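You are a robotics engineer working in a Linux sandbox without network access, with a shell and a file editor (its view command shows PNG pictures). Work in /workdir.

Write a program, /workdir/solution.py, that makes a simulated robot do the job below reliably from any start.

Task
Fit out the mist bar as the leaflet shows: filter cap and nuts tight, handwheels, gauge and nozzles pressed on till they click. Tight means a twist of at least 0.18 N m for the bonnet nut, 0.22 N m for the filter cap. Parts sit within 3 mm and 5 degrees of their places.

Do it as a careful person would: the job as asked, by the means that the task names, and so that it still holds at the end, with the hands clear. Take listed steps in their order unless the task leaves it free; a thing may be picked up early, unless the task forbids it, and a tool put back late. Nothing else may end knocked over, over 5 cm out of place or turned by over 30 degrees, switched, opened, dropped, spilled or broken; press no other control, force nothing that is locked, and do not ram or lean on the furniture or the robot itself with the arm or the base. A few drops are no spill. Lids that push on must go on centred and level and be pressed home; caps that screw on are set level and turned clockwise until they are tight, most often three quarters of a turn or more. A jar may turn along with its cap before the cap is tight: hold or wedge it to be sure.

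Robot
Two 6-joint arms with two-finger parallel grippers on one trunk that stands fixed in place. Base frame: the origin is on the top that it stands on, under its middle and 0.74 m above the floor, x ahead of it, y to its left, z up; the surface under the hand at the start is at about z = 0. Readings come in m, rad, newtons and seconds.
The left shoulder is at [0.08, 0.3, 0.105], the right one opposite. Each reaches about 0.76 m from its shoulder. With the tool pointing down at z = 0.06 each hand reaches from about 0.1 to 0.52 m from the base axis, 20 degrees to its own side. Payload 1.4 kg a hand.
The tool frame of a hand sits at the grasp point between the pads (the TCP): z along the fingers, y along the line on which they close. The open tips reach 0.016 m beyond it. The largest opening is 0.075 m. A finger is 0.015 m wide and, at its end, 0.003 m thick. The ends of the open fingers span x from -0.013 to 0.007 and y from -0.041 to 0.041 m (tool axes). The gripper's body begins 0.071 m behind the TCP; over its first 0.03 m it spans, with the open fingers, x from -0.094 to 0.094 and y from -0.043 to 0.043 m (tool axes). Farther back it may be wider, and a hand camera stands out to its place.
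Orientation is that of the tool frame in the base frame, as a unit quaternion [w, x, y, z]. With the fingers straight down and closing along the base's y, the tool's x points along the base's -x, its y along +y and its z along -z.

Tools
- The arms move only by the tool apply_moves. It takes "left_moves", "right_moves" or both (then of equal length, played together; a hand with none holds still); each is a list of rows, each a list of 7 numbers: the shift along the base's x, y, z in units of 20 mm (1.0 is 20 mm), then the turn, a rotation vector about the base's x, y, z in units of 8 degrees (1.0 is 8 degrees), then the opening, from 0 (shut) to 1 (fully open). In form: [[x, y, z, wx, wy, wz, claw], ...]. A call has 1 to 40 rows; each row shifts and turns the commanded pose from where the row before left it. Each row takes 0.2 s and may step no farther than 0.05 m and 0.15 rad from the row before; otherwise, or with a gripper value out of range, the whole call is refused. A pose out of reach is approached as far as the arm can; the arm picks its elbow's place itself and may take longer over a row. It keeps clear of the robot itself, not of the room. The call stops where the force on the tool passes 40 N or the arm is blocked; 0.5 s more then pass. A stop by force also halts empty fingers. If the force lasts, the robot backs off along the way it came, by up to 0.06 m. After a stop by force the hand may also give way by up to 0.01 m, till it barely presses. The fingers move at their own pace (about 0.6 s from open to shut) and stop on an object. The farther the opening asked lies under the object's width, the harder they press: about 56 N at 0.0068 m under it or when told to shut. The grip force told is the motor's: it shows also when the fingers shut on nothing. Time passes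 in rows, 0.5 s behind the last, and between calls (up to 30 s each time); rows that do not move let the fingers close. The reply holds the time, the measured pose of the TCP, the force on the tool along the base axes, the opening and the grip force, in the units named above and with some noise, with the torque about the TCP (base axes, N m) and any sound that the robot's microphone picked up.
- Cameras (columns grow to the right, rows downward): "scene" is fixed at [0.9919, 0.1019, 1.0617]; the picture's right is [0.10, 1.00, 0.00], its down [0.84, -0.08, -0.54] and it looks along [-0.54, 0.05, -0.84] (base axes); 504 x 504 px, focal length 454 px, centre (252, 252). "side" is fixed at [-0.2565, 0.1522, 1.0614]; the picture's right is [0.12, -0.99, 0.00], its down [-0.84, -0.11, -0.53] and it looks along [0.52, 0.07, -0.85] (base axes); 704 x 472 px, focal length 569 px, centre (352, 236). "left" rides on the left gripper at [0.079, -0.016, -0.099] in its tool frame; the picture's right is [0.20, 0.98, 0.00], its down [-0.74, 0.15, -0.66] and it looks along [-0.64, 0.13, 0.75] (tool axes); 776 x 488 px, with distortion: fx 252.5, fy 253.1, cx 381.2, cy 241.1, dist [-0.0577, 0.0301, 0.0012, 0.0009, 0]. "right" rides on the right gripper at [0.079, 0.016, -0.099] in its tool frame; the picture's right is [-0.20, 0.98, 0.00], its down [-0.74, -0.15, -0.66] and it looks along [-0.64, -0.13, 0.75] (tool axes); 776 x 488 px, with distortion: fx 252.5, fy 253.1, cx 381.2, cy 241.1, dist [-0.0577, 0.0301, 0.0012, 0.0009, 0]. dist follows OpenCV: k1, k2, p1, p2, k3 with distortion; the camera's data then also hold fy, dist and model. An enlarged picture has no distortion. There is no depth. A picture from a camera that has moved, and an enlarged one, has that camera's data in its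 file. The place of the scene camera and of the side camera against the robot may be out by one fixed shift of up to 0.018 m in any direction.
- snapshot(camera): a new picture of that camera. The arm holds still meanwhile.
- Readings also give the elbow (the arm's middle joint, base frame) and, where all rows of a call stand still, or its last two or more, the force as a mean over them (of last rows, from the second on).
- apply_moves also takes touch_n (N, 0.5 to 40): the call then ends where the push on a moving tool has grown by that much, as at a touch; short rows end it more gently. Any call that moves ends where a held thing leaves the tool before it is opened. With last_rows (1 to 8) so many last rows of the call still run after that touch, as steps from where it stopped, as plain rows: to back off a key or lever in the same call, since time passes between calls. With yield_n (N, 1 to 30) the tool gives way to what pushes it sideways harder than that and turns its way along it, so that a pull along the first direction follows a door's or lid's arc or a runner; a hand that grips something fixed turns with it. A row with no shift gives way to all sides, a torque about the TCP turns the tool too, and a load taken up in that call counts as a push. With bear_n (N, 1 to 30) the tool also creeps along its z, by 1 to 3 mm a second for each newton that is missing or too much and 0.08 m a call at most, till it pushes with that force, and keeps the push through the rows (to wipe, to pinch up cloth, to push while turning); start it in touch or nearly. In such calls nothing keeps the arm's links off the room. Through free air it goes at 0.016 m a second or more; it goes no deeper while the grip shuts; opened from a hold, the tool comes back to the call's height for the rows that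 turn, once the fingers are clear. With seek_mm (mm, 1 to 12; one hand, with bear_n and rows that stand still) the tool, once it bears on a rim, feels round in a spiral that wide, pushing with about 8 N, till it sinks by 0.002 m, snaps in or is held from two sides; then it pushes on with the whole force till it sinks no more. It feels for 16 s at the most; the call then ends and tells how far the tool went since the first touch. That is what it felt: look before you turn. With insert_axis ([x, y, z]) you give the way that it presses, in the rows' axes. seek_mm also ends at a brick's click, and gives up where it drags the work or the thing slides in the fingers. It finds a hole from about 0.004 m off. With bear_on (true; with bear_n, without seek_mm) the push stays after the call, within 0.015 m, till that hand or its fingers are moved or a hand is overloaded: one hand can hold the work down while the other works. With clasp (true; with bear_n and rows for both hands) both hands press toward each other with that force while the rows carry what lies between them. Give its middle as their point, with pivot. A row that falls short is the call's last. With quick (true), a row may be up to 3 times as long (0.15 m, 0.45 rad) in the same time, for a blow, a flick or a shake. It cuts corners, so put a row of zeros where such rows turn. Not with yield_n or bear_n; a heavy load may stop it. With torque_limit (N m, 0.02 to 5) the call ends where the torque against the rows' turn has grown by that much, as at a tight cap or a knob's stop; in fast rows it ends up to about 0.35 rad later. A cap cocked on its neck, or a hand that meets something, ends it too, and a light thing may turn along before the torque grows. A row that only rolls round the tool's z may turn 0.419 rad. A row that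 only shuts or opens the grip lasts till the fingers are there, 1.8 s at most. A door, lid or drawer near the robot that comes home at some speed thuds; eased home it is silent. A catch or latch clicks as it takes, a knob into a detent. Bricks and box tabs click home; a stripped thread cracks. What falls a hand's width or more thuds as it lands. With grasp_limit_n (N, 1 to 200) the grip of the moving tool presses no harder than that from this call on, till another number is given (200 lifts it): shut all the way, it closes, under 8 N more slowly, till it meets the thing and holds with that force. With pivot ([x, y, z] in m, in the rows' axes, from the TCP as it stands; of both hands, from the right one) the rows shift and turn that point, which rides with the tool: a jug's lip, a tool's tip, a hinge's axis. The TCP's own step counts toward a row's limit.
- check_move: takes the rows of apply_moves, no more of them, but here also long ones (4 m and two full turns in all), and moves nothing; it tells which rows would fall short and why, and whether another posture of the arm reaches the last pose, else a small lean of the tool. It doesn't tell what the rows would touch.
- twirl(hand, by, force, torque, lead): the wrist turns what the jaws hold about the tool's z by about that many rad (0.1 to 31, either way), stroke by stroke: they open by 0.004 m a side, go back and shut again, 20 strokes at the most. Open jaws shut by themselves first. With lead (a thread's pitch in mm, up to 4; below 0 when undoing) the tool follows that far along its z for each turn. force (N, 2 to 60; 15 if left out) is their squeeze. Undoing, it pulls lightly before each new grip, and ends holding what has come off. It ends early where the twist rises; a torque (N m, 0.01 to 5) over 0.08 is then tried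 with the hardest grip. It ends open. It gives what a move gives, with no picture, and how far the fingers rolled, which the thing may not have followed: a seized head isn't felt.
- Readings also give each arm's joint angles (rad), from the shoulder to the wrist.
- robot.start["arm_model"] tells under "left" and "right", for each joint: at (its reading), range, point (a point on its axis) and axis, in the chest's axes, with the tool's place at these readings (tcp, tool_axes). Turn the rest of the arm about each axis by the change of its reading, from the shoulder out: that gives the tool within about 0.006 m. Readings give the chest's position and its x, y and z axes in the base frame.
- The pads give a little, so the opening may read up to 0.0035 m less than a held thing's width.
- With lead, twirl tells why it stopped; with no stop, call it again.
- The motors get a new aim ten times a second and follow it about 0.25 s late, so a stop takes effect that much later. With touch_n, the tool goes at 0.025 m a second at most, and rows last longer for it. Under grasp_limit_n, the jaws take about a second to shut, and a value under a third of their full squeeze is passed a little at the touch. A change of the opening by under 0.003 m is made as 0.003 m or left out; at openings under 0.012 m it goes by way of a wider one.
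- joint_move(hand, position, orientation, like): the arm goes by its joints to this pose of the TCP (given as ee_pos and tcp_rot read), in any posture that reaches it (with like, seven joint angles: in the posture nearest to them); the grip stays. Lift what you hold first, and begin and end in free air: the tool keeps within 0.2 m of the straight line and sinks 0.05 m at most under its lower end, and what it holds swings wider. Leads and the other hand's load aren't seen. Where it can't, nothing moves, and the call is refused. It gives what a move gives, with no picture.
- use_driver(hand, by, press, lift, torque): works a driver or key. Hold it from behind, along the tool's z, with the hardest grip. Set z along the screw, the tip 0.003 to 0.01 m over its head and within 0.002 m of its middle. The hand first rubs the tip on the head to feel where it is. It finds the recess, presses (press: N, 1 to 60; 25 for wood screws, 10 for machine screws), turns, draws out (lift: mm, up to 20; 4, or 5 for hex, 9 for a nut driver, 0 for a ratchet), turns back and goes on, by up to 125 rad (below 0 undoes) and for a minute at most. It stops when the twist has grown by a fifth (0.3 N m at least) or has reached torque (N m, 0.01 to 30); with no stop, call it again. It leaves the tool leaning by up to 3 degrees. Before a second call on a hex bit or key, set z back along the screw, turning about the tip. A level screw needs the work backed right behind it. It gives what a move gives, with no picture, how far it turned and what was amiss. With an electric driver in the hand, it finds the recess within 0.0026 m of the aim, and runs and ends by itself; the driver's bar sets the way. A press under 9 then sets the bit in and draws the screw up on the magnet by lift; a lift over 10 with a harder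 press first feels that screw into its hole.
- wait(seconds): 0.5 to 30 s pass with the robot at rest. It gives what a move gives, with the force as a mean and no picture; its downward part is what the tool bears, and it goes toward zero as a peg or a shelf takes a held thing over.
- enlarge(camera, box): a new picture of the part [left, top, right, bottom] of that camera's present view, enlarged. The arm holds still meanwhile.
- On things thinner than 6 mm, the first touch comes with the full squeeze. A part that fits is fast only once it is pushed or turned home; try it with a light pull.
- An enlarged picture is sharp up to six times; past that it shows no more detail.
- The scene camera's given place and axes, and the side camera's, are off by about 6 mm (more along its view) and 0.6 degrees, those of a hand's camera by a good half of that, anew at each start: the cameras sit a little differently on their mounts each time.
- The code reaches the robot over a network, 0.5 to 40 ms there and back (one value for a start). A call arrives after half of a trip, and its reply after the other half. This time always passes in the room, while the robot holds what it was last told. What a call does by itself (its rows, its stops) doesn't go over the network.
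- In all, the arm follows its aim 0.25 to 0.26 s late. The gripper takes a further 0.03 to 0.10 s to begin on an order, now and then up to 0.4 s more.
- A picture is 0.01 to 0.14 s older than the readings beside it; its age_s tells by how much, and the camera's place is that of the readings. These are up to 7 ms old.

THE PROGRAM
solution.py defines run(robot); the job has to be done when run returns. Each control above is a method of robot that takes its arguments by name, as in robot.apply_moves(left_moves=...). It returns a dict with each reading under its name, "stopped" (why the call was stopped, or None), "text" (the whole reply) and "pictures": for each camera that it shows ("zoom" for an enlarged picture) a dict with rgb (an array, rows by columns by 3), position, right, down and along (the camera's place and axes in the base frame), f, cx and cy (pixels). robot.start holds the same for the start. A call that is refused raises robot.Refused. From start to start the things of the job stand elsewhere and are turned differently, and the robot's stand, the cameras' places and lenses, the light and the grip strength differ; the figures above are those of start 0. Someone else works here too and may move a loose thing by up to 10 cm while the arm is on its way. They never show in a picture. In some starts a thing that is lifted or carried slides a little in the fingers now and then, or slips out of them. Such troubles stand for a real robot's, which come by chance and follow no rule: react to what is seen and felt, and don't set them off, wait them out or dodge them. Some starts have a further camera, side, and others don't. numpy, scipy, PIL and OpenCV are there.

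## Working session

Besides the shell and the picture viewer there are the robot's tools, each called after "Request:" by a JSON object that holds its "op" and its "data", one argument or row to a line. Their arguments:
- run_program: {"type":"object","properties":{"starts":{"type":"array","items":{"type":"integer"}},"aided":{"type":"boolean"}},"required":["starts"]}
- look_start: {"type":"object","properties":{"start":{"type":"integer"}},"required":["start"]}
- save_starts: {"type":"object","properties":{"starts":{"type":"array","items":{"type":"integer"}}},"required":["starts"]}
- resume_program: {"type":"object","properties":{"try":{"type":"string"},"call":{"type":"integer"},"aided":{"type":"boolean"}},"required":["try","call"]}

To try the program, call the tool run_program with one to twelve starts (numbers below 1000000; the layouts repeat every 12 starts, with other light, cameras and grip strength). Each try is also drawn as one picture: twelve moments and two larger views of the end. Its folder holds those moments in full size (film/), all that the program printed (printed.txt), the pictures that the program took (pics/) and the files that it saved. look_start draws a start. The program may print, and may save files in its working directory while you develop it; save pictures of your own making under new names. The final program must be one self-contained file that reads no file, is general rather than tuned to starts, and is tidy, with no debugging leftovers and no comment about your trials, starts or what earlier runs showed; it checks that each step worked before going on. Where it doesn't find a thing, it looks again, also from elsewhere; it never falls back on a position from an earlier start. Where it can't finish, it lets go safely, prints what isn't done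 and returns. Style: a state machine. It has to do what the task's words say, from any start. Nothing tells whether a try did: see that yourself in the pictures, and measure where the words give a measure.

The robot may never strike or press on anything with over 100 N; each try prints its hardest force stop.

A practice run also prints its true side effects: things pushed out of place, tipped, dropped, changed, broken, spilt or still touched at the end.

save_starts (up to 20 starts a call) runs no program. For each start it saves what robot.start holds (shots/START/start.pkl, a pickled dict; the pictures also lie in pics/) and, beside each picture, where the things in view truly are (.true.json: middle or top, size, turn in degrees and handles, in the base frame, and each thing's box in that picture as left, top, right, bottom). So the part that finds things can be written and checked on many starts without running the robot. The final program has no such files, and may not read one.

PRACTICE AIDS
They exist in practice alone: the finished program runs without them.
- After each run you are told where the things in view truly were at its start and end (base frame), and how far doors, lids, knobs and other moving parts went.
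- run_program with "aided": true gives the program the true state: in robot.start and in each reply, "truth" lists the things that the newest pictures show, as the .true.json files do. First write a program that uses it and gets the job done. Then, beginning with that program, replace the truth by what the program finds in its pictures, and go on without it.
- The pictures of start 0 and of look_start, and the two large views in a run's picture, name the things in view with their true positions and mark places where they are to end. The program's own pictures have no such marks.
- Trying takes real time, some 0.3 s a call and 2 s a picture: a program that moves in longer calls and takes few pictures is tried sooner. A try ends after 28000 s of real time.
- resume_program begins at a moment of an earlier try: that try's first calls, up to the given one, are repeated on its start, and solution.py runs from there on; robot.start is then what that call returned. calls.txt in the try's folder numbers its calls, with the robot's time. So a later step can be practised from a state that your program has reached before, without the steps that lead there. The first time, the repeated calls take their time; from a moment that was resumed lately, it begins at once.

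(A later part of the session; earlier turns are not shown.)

View /workdir/v/m.png

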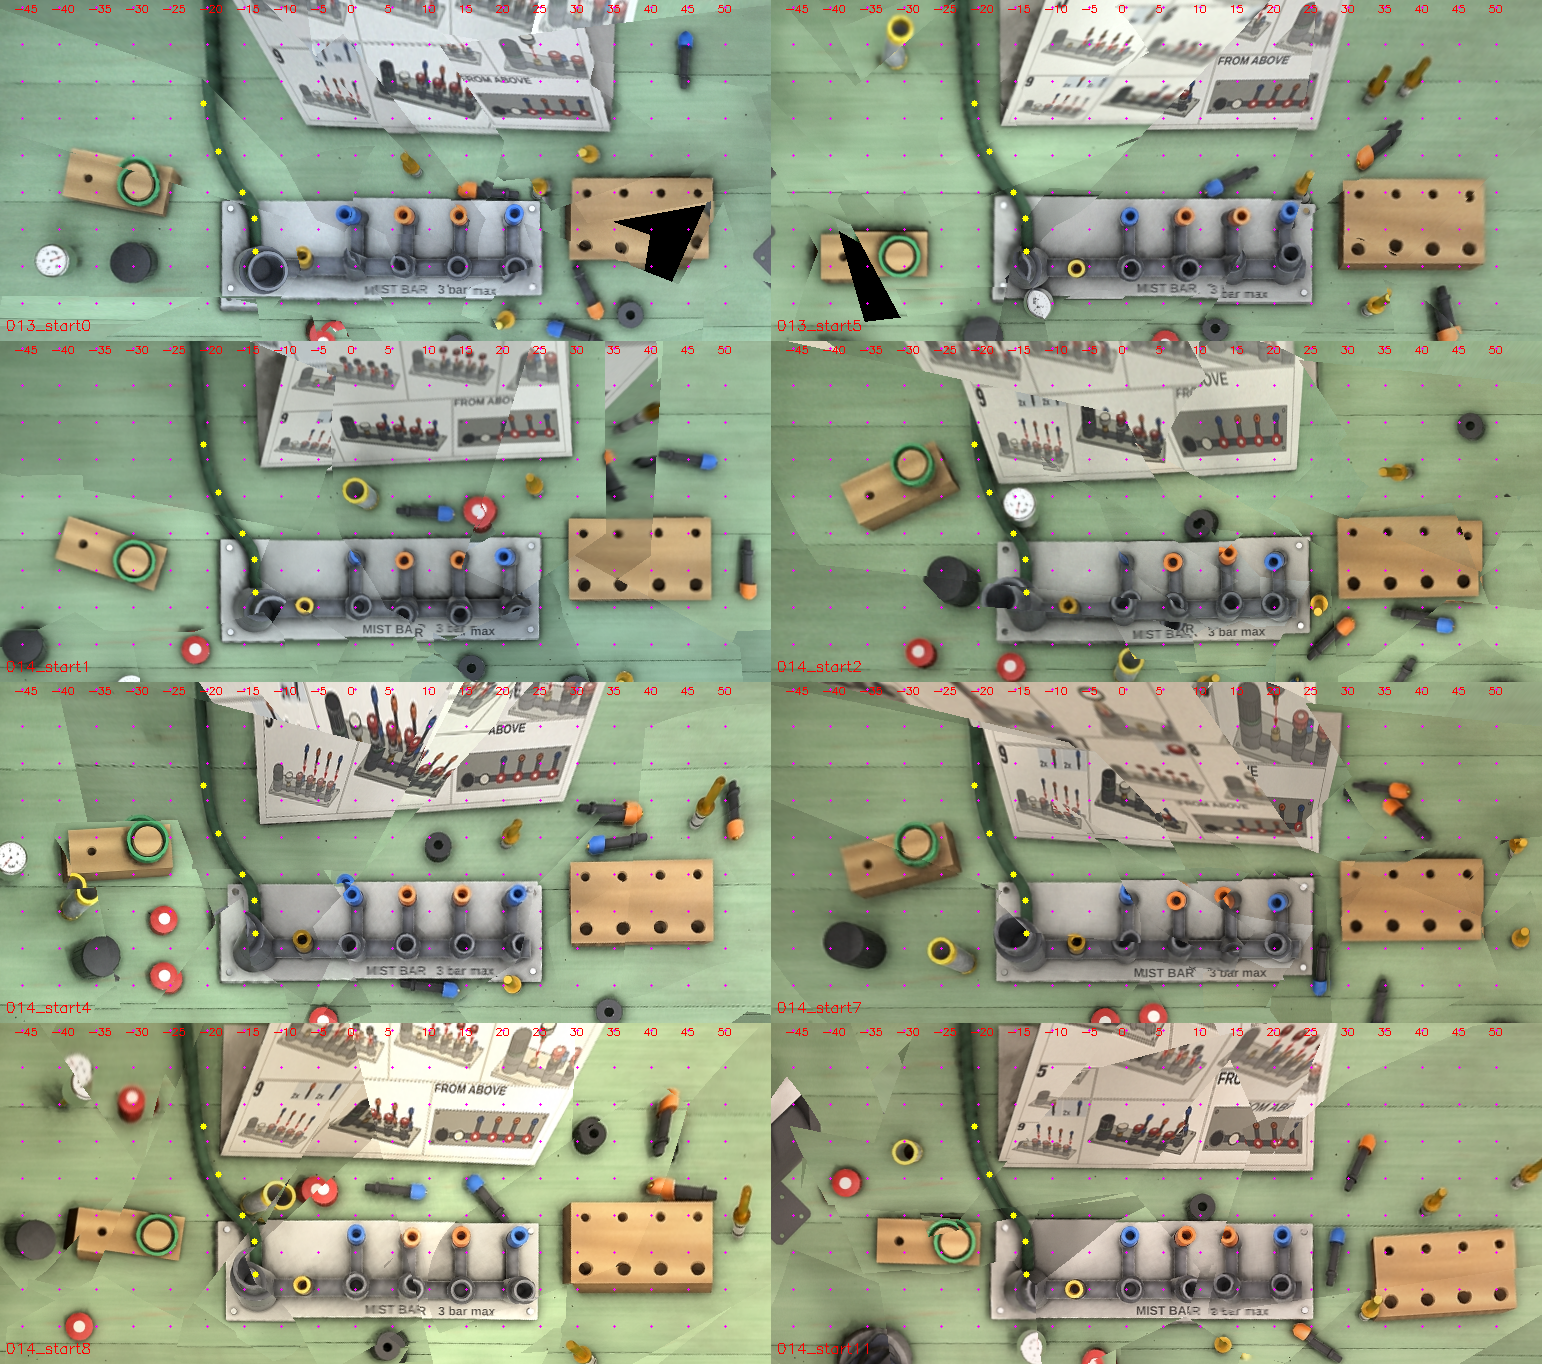

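```bash
cd /workdir && ls -la . src dev && wc -l src/*.py
```

```text
.:
total 52
drwxr-xr-x  9 agent agent 4096 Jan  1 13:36 .
drwxr-xr-x 22 root  root  4096 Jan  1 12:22 ..
drwxr-xr-x  3 agent agent 4096 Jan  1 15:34 dev
-rw-r--r--  1 agent agent  632 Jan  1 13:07 mont.py
drwxr-xr-x  2 agent agent 4096 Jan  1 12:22 pics
drwxr-xr-x 25 agent agent 4096 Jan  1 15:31 runs
drwxr-xr-x 14 agent agent 4096 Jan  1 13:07 shots
-rw-r--r--  1 agent agent  697 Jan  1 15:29 solution.py
drwxr-xr-x  2 agent agent 4096 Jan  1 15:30 src
drwxr-xr-x  3 agent agent 4096 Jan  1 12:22 start0
drwxr-xr-x  2 agent agent 4096 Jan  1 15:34 v

dev:
total 268
drwxr-xr-x 3 agent agent   4096 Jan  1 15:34 .
drwxr-xr-x 9 agent agent   4096 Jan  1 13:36 ..
drwxr-xr-x 2 agent agent   4096 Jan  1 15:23 __pycache__
-rw-r--r-- 1 agent agent   5856 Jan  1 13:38 bar.pkl
-rw-r--r-- 1 agent agent   5856 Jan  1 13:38 bar2.pkl
-rw-r--r-- 1 agent agent   4573 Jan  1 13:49 barmodel.py
-rw-r--r-- 1 agent agent   2400 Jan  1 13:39 bars.pkl
-rw-r--r-- 1 agent agent   1014 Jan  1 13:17 cam.py
-rw-r--r-- 1 agent agent   3024 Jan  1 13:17 exp.py
-rw-r--r-- 1 agent agent   2633 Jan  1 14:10 exp2.py
-rw-r--r-- 1 agent agent 104088 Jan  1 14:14 id8.pkl
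-rw-r--r-- 1 agent agent   2260 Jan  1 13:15 kin.py
-rw-r--r-- 1 agent agent    219 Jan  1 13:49 lib.py
-rw-r--r-- 1 agent agent   1146 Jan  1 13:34 rect.py
-rw-r--r-- 1 agent agent    548 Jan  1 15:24 rep.py
-rw-r--r-- 1 agent agent   4438 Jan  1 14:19 shapes.py
-rw-r--r-- 1 agent agent    865 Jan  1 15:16 spy.py
-rw-r--r-- 1 agent agent    509 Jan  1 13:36 t1.py
-rw-r--r-- 1 agent agent   2183 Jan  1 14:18 t10.py
-rw-r--r-- 1 agent agent   2248 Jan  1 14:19 t11.py
-rw-r--r-- 1 agent agent   2135 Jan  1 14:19 t12.py
-rw-r--r-- 1 agent agent   3271 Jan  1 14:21 t13.py
-rw-r--r-- 1 agent agent   1439 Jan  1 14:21 t14.py
-rw-r--r-- 1 agent agent    587 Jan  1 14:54 t15.py
-rw-r--r-- 1 agent agent   1221 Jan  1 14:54 t16.py
-rw-r--r-- 1 agent agent   1448 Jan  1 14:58 t17.py
-rw-r--r-- 1 agent agent    532 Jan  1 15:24 t18.py
-rw-r--r-- 1 agent agent   2046 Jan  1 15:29 t19.py
-rw-r--r-- 1 agent agent   1838 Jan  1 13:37 t2.py
-rw-r--r-- 1 agent agent   1061 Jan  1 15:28 t20.py
-rw-r--r-- 1 agent agent   1293 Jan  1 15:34 t21.py
-rw-r--r-- 1 agent agent   1076 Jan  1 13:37 t3.py
-rw-r--r-- 1 agent agent   1315 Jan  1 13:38 t4.py
-rw-r--r-- 1 agent agent   2175 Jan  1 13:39 t5.py
-rw-r--r-- 1 agent agent    876 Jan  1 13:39 t6.py
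-rw-r--r-- 1 agent agent    465 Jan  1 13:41 t7.py
-rw-r--r-- 1 agent agent   1788 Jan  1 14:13 t8.py
-rw-r--r-- 1 agent agent   2103 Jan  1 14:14 t9.py

src:
total 100
drwxr-xr-x 2 agent agent  4096 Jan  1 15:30 .
drwxr-xr-x 9 agent agent  4096 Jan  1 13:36 ..
-rw-r--r-- 1 agent agent  1912 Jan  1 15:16 a_geom.py
-rw-r--r-- 1 agent agent  9005 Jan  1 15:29 b_solids.py
-rw-r--r-- 1 agent agent  6429 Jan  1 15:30 c_models.py
-rw-r--r-- 1 agent agent 14916 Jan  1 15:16 d_view.py
-rw-r--r-- 1 agent agent  2888 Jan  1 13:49 e_kin.py
-rw-r--r-- 1 agent agent  4775 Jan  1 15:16 f_room.py
-rw-r--r-- 1 agent agent 11178 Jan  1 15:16 g_arm.py
-rw-r--r-- 1 agent agent 13027 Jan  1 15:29 h_find.py
-rw-r--r-- 1 agent agent  5736 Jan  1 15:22 i_plan.py
-rw-r--r-- 1 agent agent  3646 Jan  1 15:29 j_job.py
   86 src/a_geom.py
  157 src/b_solids.py
  100 src/c_models.py
  253 src/d_view.py
   69 src/e_kin.py
   98 src/f_room.py
  221 src/g_arm.py
  249 src/h_find.py
   99 src/i_plan.py
   73 src/j_job.py
 1405 total
```

```bash
cd /workdir && cat src/a_geom.py src/b_solids.py src/c_models.py
```

```text
import functools
import itertools
import math

import cv2
import numpy as np
from scipy.spatial import ConvexHull
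from scipy.spatial.transform import Rotation

MM = 1e-3
DEG = math.pi / 180
UP = np.array([0.0, 0.0, 1.0])


# ---------------------------------------------------------------- geometry

def rot_x(a):
    c, s = math.cos(a), math.sin(a)
    return np.array([[1, 0, 0], [0, c, -s], [0, s, c]])


def rot_y(a):
    c, s = math.cos(a), math.sin(a)
    return np.array([[c, 0, s], [0, 1, 0], [-s, 0, c]])


def rot_z(a):
    c, s = math.cos(a), math.sin(a)
    return np.array([[c, -s, 0], [s, c, 0], [0, 0, 1]])


def rot_vec(v):
    return cv2.Rodrigues(np.asarray(v, float))[0]


def frame(rot=None, at=(0, 0, 0)):
    pose = np.eye(4)
    pose[:3, 3] = at
    if rot is not None:
        pose[:3, :3] = rot
    return pose


def inverse(pose):
    return frame(pose[:3, :3].T, -pose[:3, :3].T @ pose[:3, 3])


def carry(pose, points):
    return np.asarray(points) @ pose[:3, :3].T + pose[:3, 3]


def shifted(pose, by):
    return frame(pose[:3, :3], pose[:3, 3] + by)


def step_between(a, b):
    """The shift and the turn (in outer axes, about a's origin) that take pose a to pose b."""
    return np.r_[b[:3, 3] - a[:3, 3], Rotation.from_matrix(b[:3, :3] @ a[:3, :3].T).as_rotvec()]


def stepped(pose, step):
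    return frame(rot_vec(step[3:]) @ pose[:3, :3], pose[:3, 3] + step[:3])


def norm(v):
    return float(np.linalg.norm(v))


def unit(v):
    return np.asarray(v, float) / max(norm(v), 1e-12)


def angle_between(a, b):
    return math.acos(np.clip(unit(a) @ unit(b), -1, 1))


def turn_onto(a, b):
    """The least rotation that takes direction a to direction b."""
    axis = np.cross(a, b)
    if norm(axis) < 1e-9:
        axis = np.cross(a, [0.3, 0.5, 0.8])
    return rot_vec(unit(axis) * angle_between(a, b))


def wrap(a):
    return (a + math.pi) % (2 * math.pi) - math.pi


# ---------------------------------------------------------------- solids

HUES = ("table", "dark", "grey", "white", "red", "orange", "yellow", "wood", "green", "blue")
COLOURS = {  # each paint's usual colour, and the hues that it may show
    "table": ((145, 180, 150), "table"), "plate": ((170, 175, 185), "white grey dark"), "grey": ((100, 108, 120), "grey dark"),
    "bore": ((48, 50, 60), "dark grey"), "black": ((48, 52, 53), "dark"), "black top": ((78, 78, 86), "dark grey"),
    "rubber": ((25, 25, 28), "dark grey"), "finger": ((62, 64, 68), " ".join(HUES)), "white": ((220, 224, 230), "white grey"),
    "paper": ((225, 225, 220), "white grey dark red blue orange"), "steel": ((185, 185, 182), "white grey dark"),
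    "mesh": ((125, 132, 138), "grey white dark"), "chrome": ((115, 135, 115), "table grey dark white"),
    "wood": ((205, 165, 120), "wood"), "wood side": ((125, 100, 65), "wood dark yellow"),
    "hose": ((45, 85, 60), "dark table green"), "green": ((60, 170, 110), "green"), "green side": ((25, 95, 55), "green dark"),
    "red": ((220, 65, 65), "red"), "red side": ((140, 45, 35), "red orange"),
    "blue": ((50, 105, 220), "blue"), "blue bore": ((25, 60, 140), "blue dark"),
    "orange": ((228, 120, 50), "orange wood"), "orange bore": ((150, 60, 15), "orange dark"),
    "brass": ((175, 135, 20), "yellow"), "brass bore": ((85, 70, 15), "yellow dark"), "yellow": ((205, 180, 45), "yellow"),
    "unknown": ((0, 0, 0), " ".join(HUES)),
}
PAINT = {name: i for i, name in enumerate(COLOURS)}
PALETTE = np.array([colour for colour, _ in COLOURS.values()], float)
LIKENESS = np.array([[1 if hue in hues.split() else -1 if hue == "table" else -0.6 for hue in HUES] for _, hues in COLOURS.values()])


class Lathe:
    """A turned shape. Its outline (radius and height in mm, paint of the face that begins there)
    runs outward along the bottom, up the side and inward along the top."""

    def __init__(self, outline, pose=None):
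        self.pose = np.eye(4) if pose is None else pose
        self.rz = np.array([p[:2] for p in outline], float) * MM
        paints = itertools.accumulate((p[2:] for p in outline[:-1]), lambda last, new: new or last)
        self.paint = np.array([PAINT[p[0]] for p in paints])
        low, high = self.rz[:, 1].min(), self.rz[:, 1].max()
        self.middle = np.array([0, 0, (low + high) / 2])
        self.reach = float(np.hypot(self.rz[:, 0], self.rz[:, 1] - self.middle[2]).max())
        self.drums = []
        for (r0, z0), (r1, z1) in zip(self.rz, self.rz[1:]):
            if z1 > z0 and z1 > (self.drums[-1][2] if self.drums else low):
                if self.drums and abs(max(r0, r1) - self.drums[-1][0]) < 1.6 * MM:
                    self.drums[-1] = (max(r0, r1, self.drums[-1][0]), self.drums[-1][1], z1)
                else:
                    self.drums.append((max(r0, r1), z0, z1))

    def hit(self, eye, rays):
        """How far each ray from the eye runs to the surface, and the paint there."""
        (r0, z0), (dr, dz) = self.rz[:-1].T, np.diff(self.rz, axis=0).T
        flat = np.abs(dz) < 1e-9
        slope = dr / np.where(flat, 1, dz)
        rise = np.where(np.abs(rays[:, 2:]) < 1e-9, 1e-9, rays[:, 2:])
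        spread, lean, out = (rays[:, :2] ** 2).sum(1)[:, None], (rays[:, :2] @ eye[:2])[:, None], eye[:2] @ eye[:2]
        r_eye = r0 + slope * (eye[2] - z0)
        a, b = spread - (slope * rise) ** 2, lean - r_eye * slope * rise
        root = b * b - a * (out - r_eye ** 2)
        run = (-b - np.sign(dz) * np.sqrt(np.maximum(root, 0))) / np.where(np.abs(a) < 1e-12, 1e-12, a)
        run = np.where(flat, (z0 - eye[2]) / rise, run)
        radius = np.sqrt(np.maximum(out + 2 * lean * run + spread * run * run, 0))
        along = np.where(flat, (radius - r0) / np.where(flat, dr, 1), (eye[2] + run * rise - z0) / np.where(flat, 1, dz))
        run = np.where((flat | (root > 0)) & (along >= 0) & (along <= 1) & (run > 0), run, np.inf)
        return run.min(1), self.paint[run.argmin(1)]

    def contours(self, eye):
        """Points and tangents along every rim and every side of the outline seen from the eye."""
        rims = self.rz[self.rz[:, 0] > 0]
        turn = (np.arange(48) + 0.5) * (2 * math.pi / 48)
        c, s = np.cos(turn), np.sin(turn)
        points = np.stack(np.broadcast_arrays(rims[:, :1] * c, rims[:, :1] * s, rims[:, 1:]), -1).reshape(-1, 3)
        tangents = np.stack(np.broadcast_arrays(-rims[:, :1] * s, rims[:, :1] * c, 0), -1).reshape(-1, 3) * (2 * math.pi / 48)
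        start, span = self.rz[:-1], np.diff(self.rz, axis=0)
        start, span = start[span[:, 1] > 1.2 * MM], span[span[:, 1] > 1.2 * MM]
        cosine = (start[:, 0] + span[:, 0] / span[:, 1] * (eye[2] - start[:, 1])) / max(norm(eye[:2]), 1e-9)
        turn = math.atan2(eye[1], eye[0]) + np.arccos(np.clip(cosine, -1, 1))[:, None] * [1, -1]
        way = np.stack([np.cos(turn), np.sin(turn), np.ones_like(turn)], -1)
        start, span = way * start[:, None, [0, 0, 1]], way * span[:, None, [0, 0, 1]]
        part = (np.arange(12) + 0.5)[:, None] / 12
        points = np.r_[points, (start[:, :, None] + span[:, :, None] * part).reshape(-1, 3)]
        return points, np.r_[tangents, np.repeat(span.reshape(-1, 3), 12, 0) / 12]

    def skin(self, spacing):
        """Patches of the outer faces: place, normal times area, and paint."""
        for start, span, paint in zip(self.rz, np.diff(self.rz, axis=0), self.paint):
            bands = math.ceil(norm(span) / spacing) if span[1] >= 0 and norm(span) > 1.2 * MM else 0
            for band in range(bands):
                r, z = start + span * (band + 0.5) / bands
                count = max(6, round(2 * math.pi * r / spacing))
                for turn in (np.arange(count) + band / 2) * 2 * math.pi / count:
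                    way = np.array([math.cos(turn), math.sin(turn), 1])
                    yield *way * [r, r, z], *way * [span[1], span[1], -span[0]] * (2 * math.pi * r / count / bands), paint


class Hull:
    """A convex block, given by its corners in mm."""

    def __init__(self, corners, paint, pose=None):
        self.pose = np.eye(4) if pose is None else pose
        self.corners = np.array(corners, float) * MM
        self.paint = PAINT[paint]
        hull = ConvexHull(self.corners)
        self.planes = np.unique(hull.equations.round(7), axis=0)
        self.edges = np.array([np.delete(hull.simplices[i], k) for i, others in enumerate(hull.neighbors)
                               for k, j in enumerate(others) if i < j and hull.equations[i, :3] @ hull.equations[j, :3] < 0.99])
        self.middle = (self.corners.min(0) + self.corners.max(0)) / 2
        self.reach = float(np.linalg.norm(self.corners - self.middle, axis=1).max())

    def hit(self, eye, rays):
        facing = rays @ self.planes[:, :3].T
        facing = np.where(np.abs(facing) < 1e-12, 1e-12, facing)
        run = -(self.planes[:, :3] @ eye + self.planes[:, 3]) / facing
        enter, leave = np.where(facing < 0, run, 0).max(1), np.where(facing > 0, run, np.inf).min(1)
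        return np.where((enter < leave) & (enter > 0), enter, np.inf), np.full(len(rays), self.paint)

    def contours(self, eye):
        start, span = self.corners[self.edges[:, 0]], np.diff(self.corners[self.edges], axis=1)[:, 0]
        part = (np.arange(96) + 0.5)[:, None] / 96
        return (start[:, None] + span[:, None] * part).reshape(-1, 3), np.repeat(span, 96, 0) / 96

    def skin(self, spacing):
        low, size = self.corners.min(0), np.ptp(self.corners, axis=0)
        counts = np.ceil(size / spacing).astype(int)
        for axis, side in itertools.product(range(3), (0, 1)):
            normal = np.eye(3)[axis] * (2 * side - 1) * np.prod(np.delete(size / counts, axis))
            for share in itertools.product(*([side] if i == axis else (np.arange(n) + 0.5) / n for i, n in enumerate(counts))):
                yield *(low + size * share), *normal, self.paint


class Body:
    """Solids that move as one, and their pose in the base frame."""

    def __init__(self, solids, pose):
        self.solids, self.pose = solids, pose


class Skin:
    """The patches of some solids."""

    def __init__(self, solids, spacing):
        rows = []
        for solid in solids:
            patches = np.array(list(solid.skin(spacing)))
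            rows.append(np.c_[carry(solid.pose, patches[:, :3]), patches[:, 3:6] @ solid.pose[:3, :3].T, patches[:, 6]])
        rows = np.concatenate(rows)
        self.points, self.faces, self.paint = rows[:, :3], rows[:, 3:6], rows[:, 6].astype(int)


def block(x, y, z, paint):
    return Hull(list(itertools.product(x, y, z)), paint)


def rod(radius, start, end, paint):
    start, end = np.array(start, float), np.array(end, float)
    length = norm(end - start)
    outline = [(0, 0, paint), (radius, 0), (radius, length), (0, length)]
    return Lathe(outline, frame(turn_onto(UP, end - start), start * MM))


def at_mm(x, y, z=0.0):
    return frame(None, np.array([x, y, z]) * MM)


# ---------------------------------------------------------------- the things of the job (sizes in mm)

class Kind:
    """A kind of loose thing: its shape, how many there are, the hue by which it is spotted and half the width of
    that spot, and the poses in which it rests on a level top."""

    def __init__(self, name, solids, count, hue, spot, rests, spacing):
        self.name, self.solids, self.count, self.rests = name, solids, count, rests
        self.hue, self.spot = HUES.index(hue), spot * MM
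        self.skin = Skin(solids, spacing * MM)
        self.middle = (self.skin.points.min(0) + self.skin.points.max(0)) / 2
        self.reach = float(np.linalg.norm(self.skin.points - self.middle, axis=1).max())


class PartKind(Kind):
    """A turned part. `hold` is the round stretch (radius, from, to) by which it is gripped, and `lying` the tilt of
    its axis and the height of its foot when it is on its side."""

    def __init__(self, name, outline, count, hue, spot, hold, lying, stands=True):
        shape = Lathe(outline)
        self.radius, self.height = shape.rz.max(0)
        self.hold = np.array(hold) * MM
        rests = [np.eye(4), frame(rot_x(math.pi), (0, 0, self.height))] if stands else []
        rests.append(frame(rot_y(lying[0] * DEG), (0, 0, lying[1] * MM)))
        super().__init__(name, [shape], count, hue, spot, rests, 1.6 + self.radius / MM / 6)


def nozzle(colour):
    outline = [(0, 0, "black"), (4, 0), (5, 1), (5, 14), (8, 14), (8, 18), (5.9, 20), (5.9, 59.7, colour), (10, 59.7),
               (10, 72.5), (5, 78), (2.6, 78, "brass"), (1.6, 80), (0, 80)]
    return PartKind(colour + " nozzle", outline, 2, colour, 8, (5.9, 21, 59), (87.4, 7.3), stands=False)


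SCREEN = PartKind("filter screen", [
    (0, 0, "yellow"), (15, 0), (15.4, 0.5), (15.4, 6.8), (14.6, 6.8, "mesh"), (14.6, 55.3, "yellow"), (15.4, 55.3), (15.4, 61.5),
    (15, 62), (11.3, 62, "brass bore"), (11.3, 55, "bore"), (11.3, 20), (0, 20)], 1, "yellow", 4, (15, 0, 62), (90, 15.4))
RING = PartKind("sealing ring", [
    (22, 0, "green side"), (26.7, 0), (27.4, 0.7), (27.4, 5.3, "green"), (26.7, 6), (22.7, 6), (22, 5.3, "green side"), (22, 0)],
    1, "green", 3, (27.4, 0, 6), (90, 27.4))
CAP = PartKind("filter cap", [
    (22, 0, "black"), (27.2, 0), (27.2, 29), (26.7, 29), (26.7, 33.3, "black top"), (25.5, 34.8), (0, 34.8)],
    1, "dark", 22, (27.2, 0, 33), (90, 27.2))
CARTRIDGE = PartKind("cartridge", [
    (0, 0, "steel"), (7, 0), (8, 1), (8, 6.3, "rubber"), (8, 8.2, "steel"), (8, 18.2, "rubber"), (8, 20.1, "steel"), (8, 25.6, "brass"),
    (11.3, 25.6), (11.3, 28.7), (5.9, 28.7), (5.9, 56.7), (4.6, 58), (0, 58)], 4, "yellow", 7, (5.9, 29, 57), (82.6, 7.9))
NUT = PartKind("bonnet nut", [
    (13, 0, "black"), (18.2, 0), (18.2, 11), (17.8, 11), (17.8, 14.8, "black top"), (6.6, 15.1, "black"), (6.6, 12), (13, 12), (13, 0)],
    4, "dark", 10, (18.1, 0, 15), (90, 18.1))
WHEEL = PartKind("handwheel", [
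    (6, 0, "red side"), (19, 0), (18.9, 12.4, "red"), (8, 14.7, "white"), (0, 14.7)], 4, "red", 7, (19, 0, 12.4), (90, 19))
GAUGE = PartKind("gauge", [
    (0, 0, "brass"), (3.8, 0), (4.8, 1), (4.8, 15.4), (7.9, 15.4), (7.9, 29.4, "chrome"), (20.8, 29.4), (20.8, 45.3, "grey"),
    (18.5, 46.7, "white"), (0, 46.7)], 1, "white", 9, (20.8, 29.4, 45.3), (90, 20.8))
BLUE, ORANGE = nozzle("blue"), nozzle("orange")

FILTER_AT, GAUGE_AT = (-135, 0), (-67, 0)
VALVES_AT = [(70 * i, 0) for i in range(4)]
NOZZLES_AT = [((70 * i, 66), kind) for i, kind in enumerate((BLUE, ORANGE, ORANGE, BLUE))]


def post(at, body, shoulder_z, neck, top, bore, depth, paint="grey"):
    inner = "bore" if paint == "grey" else paint + " bore"
    return Lathe([(0, 9.6, "grey"), (body, 9.6), (body, shoulder_z - 0.6), (body - 0.6, shoulder_z), (neck, shoulder_z + 0.01, paint),
                  (neck, top - 0.6), (neck - 0.6, top), (bore + 1.3, top), (bore, top - 1.3, inner), (bore, top - depth),
                  (0, top - depth)], at_mm(*at))


BAR = [block((-179.5, 249.5), (-40, 94), (0, 9.6), "plate"), rod(11.3, (-135, 0, 22.1), (235, 0, 22.1), "grey"),
       post(FILTER_AT, 27.7, 64.5, 21.5, 84, 16.3, 45), post(GAUGE_AT, 12.7, 39, 11, 54, 5.3, 14, "brass"),
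       *(post(at, 16.7, 50.5, 12.4, 64, 8.4, 20) for at in VALVES_AT),
       *(post(at, 11.7, 32, 11, 48, 5.3, 14, kind.name.split()[0]) for at, kind in NOZZLES_AT),
       *(rod(7.3, (x, 10, 20.3), (x, 66, 20.3), "grey") for x, _ in VALVES_AT)]
HOSE = [rod(9, a, b, "hose") for a, b in itertools.pairwise(
    [(-135, 20, 22), (-137, 65, 21), (-152, 100, 15), (-185, 155, 9), (-205, 220, 9), (-212, 340, 9)])]
WALL = [block((-900, 1000), (480, 560), (0, 900), "unknown")]
BAR_SKIN = Skin(BAR, 14 * MM)
SHEET = Hull(list(itertools.product((-208, 208), (0, 4), (0, 298))), "paper", frame(rot_x(-30.2 * DEG), (0, 0, 7 * MM)))
EASEL = [block((-205, 205), (10, 200), (-10, 100), "unknown")]
LEAFLET = Kind("leaflet", [SHEET], 1, "white", 25, [np.eye(4)], 18)
BIG_RACK = Kind("big rack", [block((-90, 90), (-56, 56), (0, 24), "wood")], 1, "wood", 22, [np.eye(4)], 9)
PEG = Lathe([(0, 20, "wood side"), (25, 20), (25, 28), (18.8, 28), (18.8, 33, "wood"), (17.8, 34), (0, 34)], at_mm(25, 0))
SMALL_RACK = Kind("ring rack", [block((-72, 72), (-29, 29), (0, 20), "wood"), PEG], 1, "wood", 18, [np.eye(4)], 7)
FIXTURES = (LEAFLET, BIG_RACK, SMALL_RACK)
PARTS = (WHEEL, BLUE, ORANGE, SCREEN, CARTRIDGE, GAUGE, RING, CAP, NUT)

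STAND = [rod(54, (0, 0, 0), (0, 0, 60), "unknown"), rod(40, (0, 0, 60), (0, 0, 110), "unknown"), rod(22, (0, 0, 110), (0, 0, 1000), "unknown")]
ARM_FOOT = [block((-37, 37), (-101, 101), (0, 20), "unknown"), rod(40, (0, 0, 20), (0, 0, 105), "unknown")]
LIMBS = ((1, [rod(46, (0, 0, -35), (0, 0, 300), "unknown")]), (2, [rod(42, (-55, 0, -20), (-60, 0, 280), "unknown")]))
WRIST = [rod(60, (-35, 0, -260), (-35, 0, -70), "unknown"), rod(18, (0, 0, -115), (100, 0, -108), "unknown")]

FINGER_CUTS = ((14.2, 5.6, -6.5, -0.1, 2.9), (-12.6, 5.7, -29.6, 0.7, 7.7), (-56, 6.1, -66.9, 3.5, 25.6))
FINGERS = [(side, [(x, side * y, z) for z, front, back, inner, outer in FINGER_CUTS[k:k + 2] for x in (front, back) for y in (inner, outer)])
           for side in (1, -1) for k in (0, 1)]
PALM = [block((-97, 10), (-70, 70), (-95, -55), "unknown"), block((-97, 0), (-50, 50), (-150, -95), "unknown")]


def fingers(gap):
    return [Hull(corners, "finger", frame(None, (0, side * gap / 2, 0))) for side, corners in FINGERS]
```

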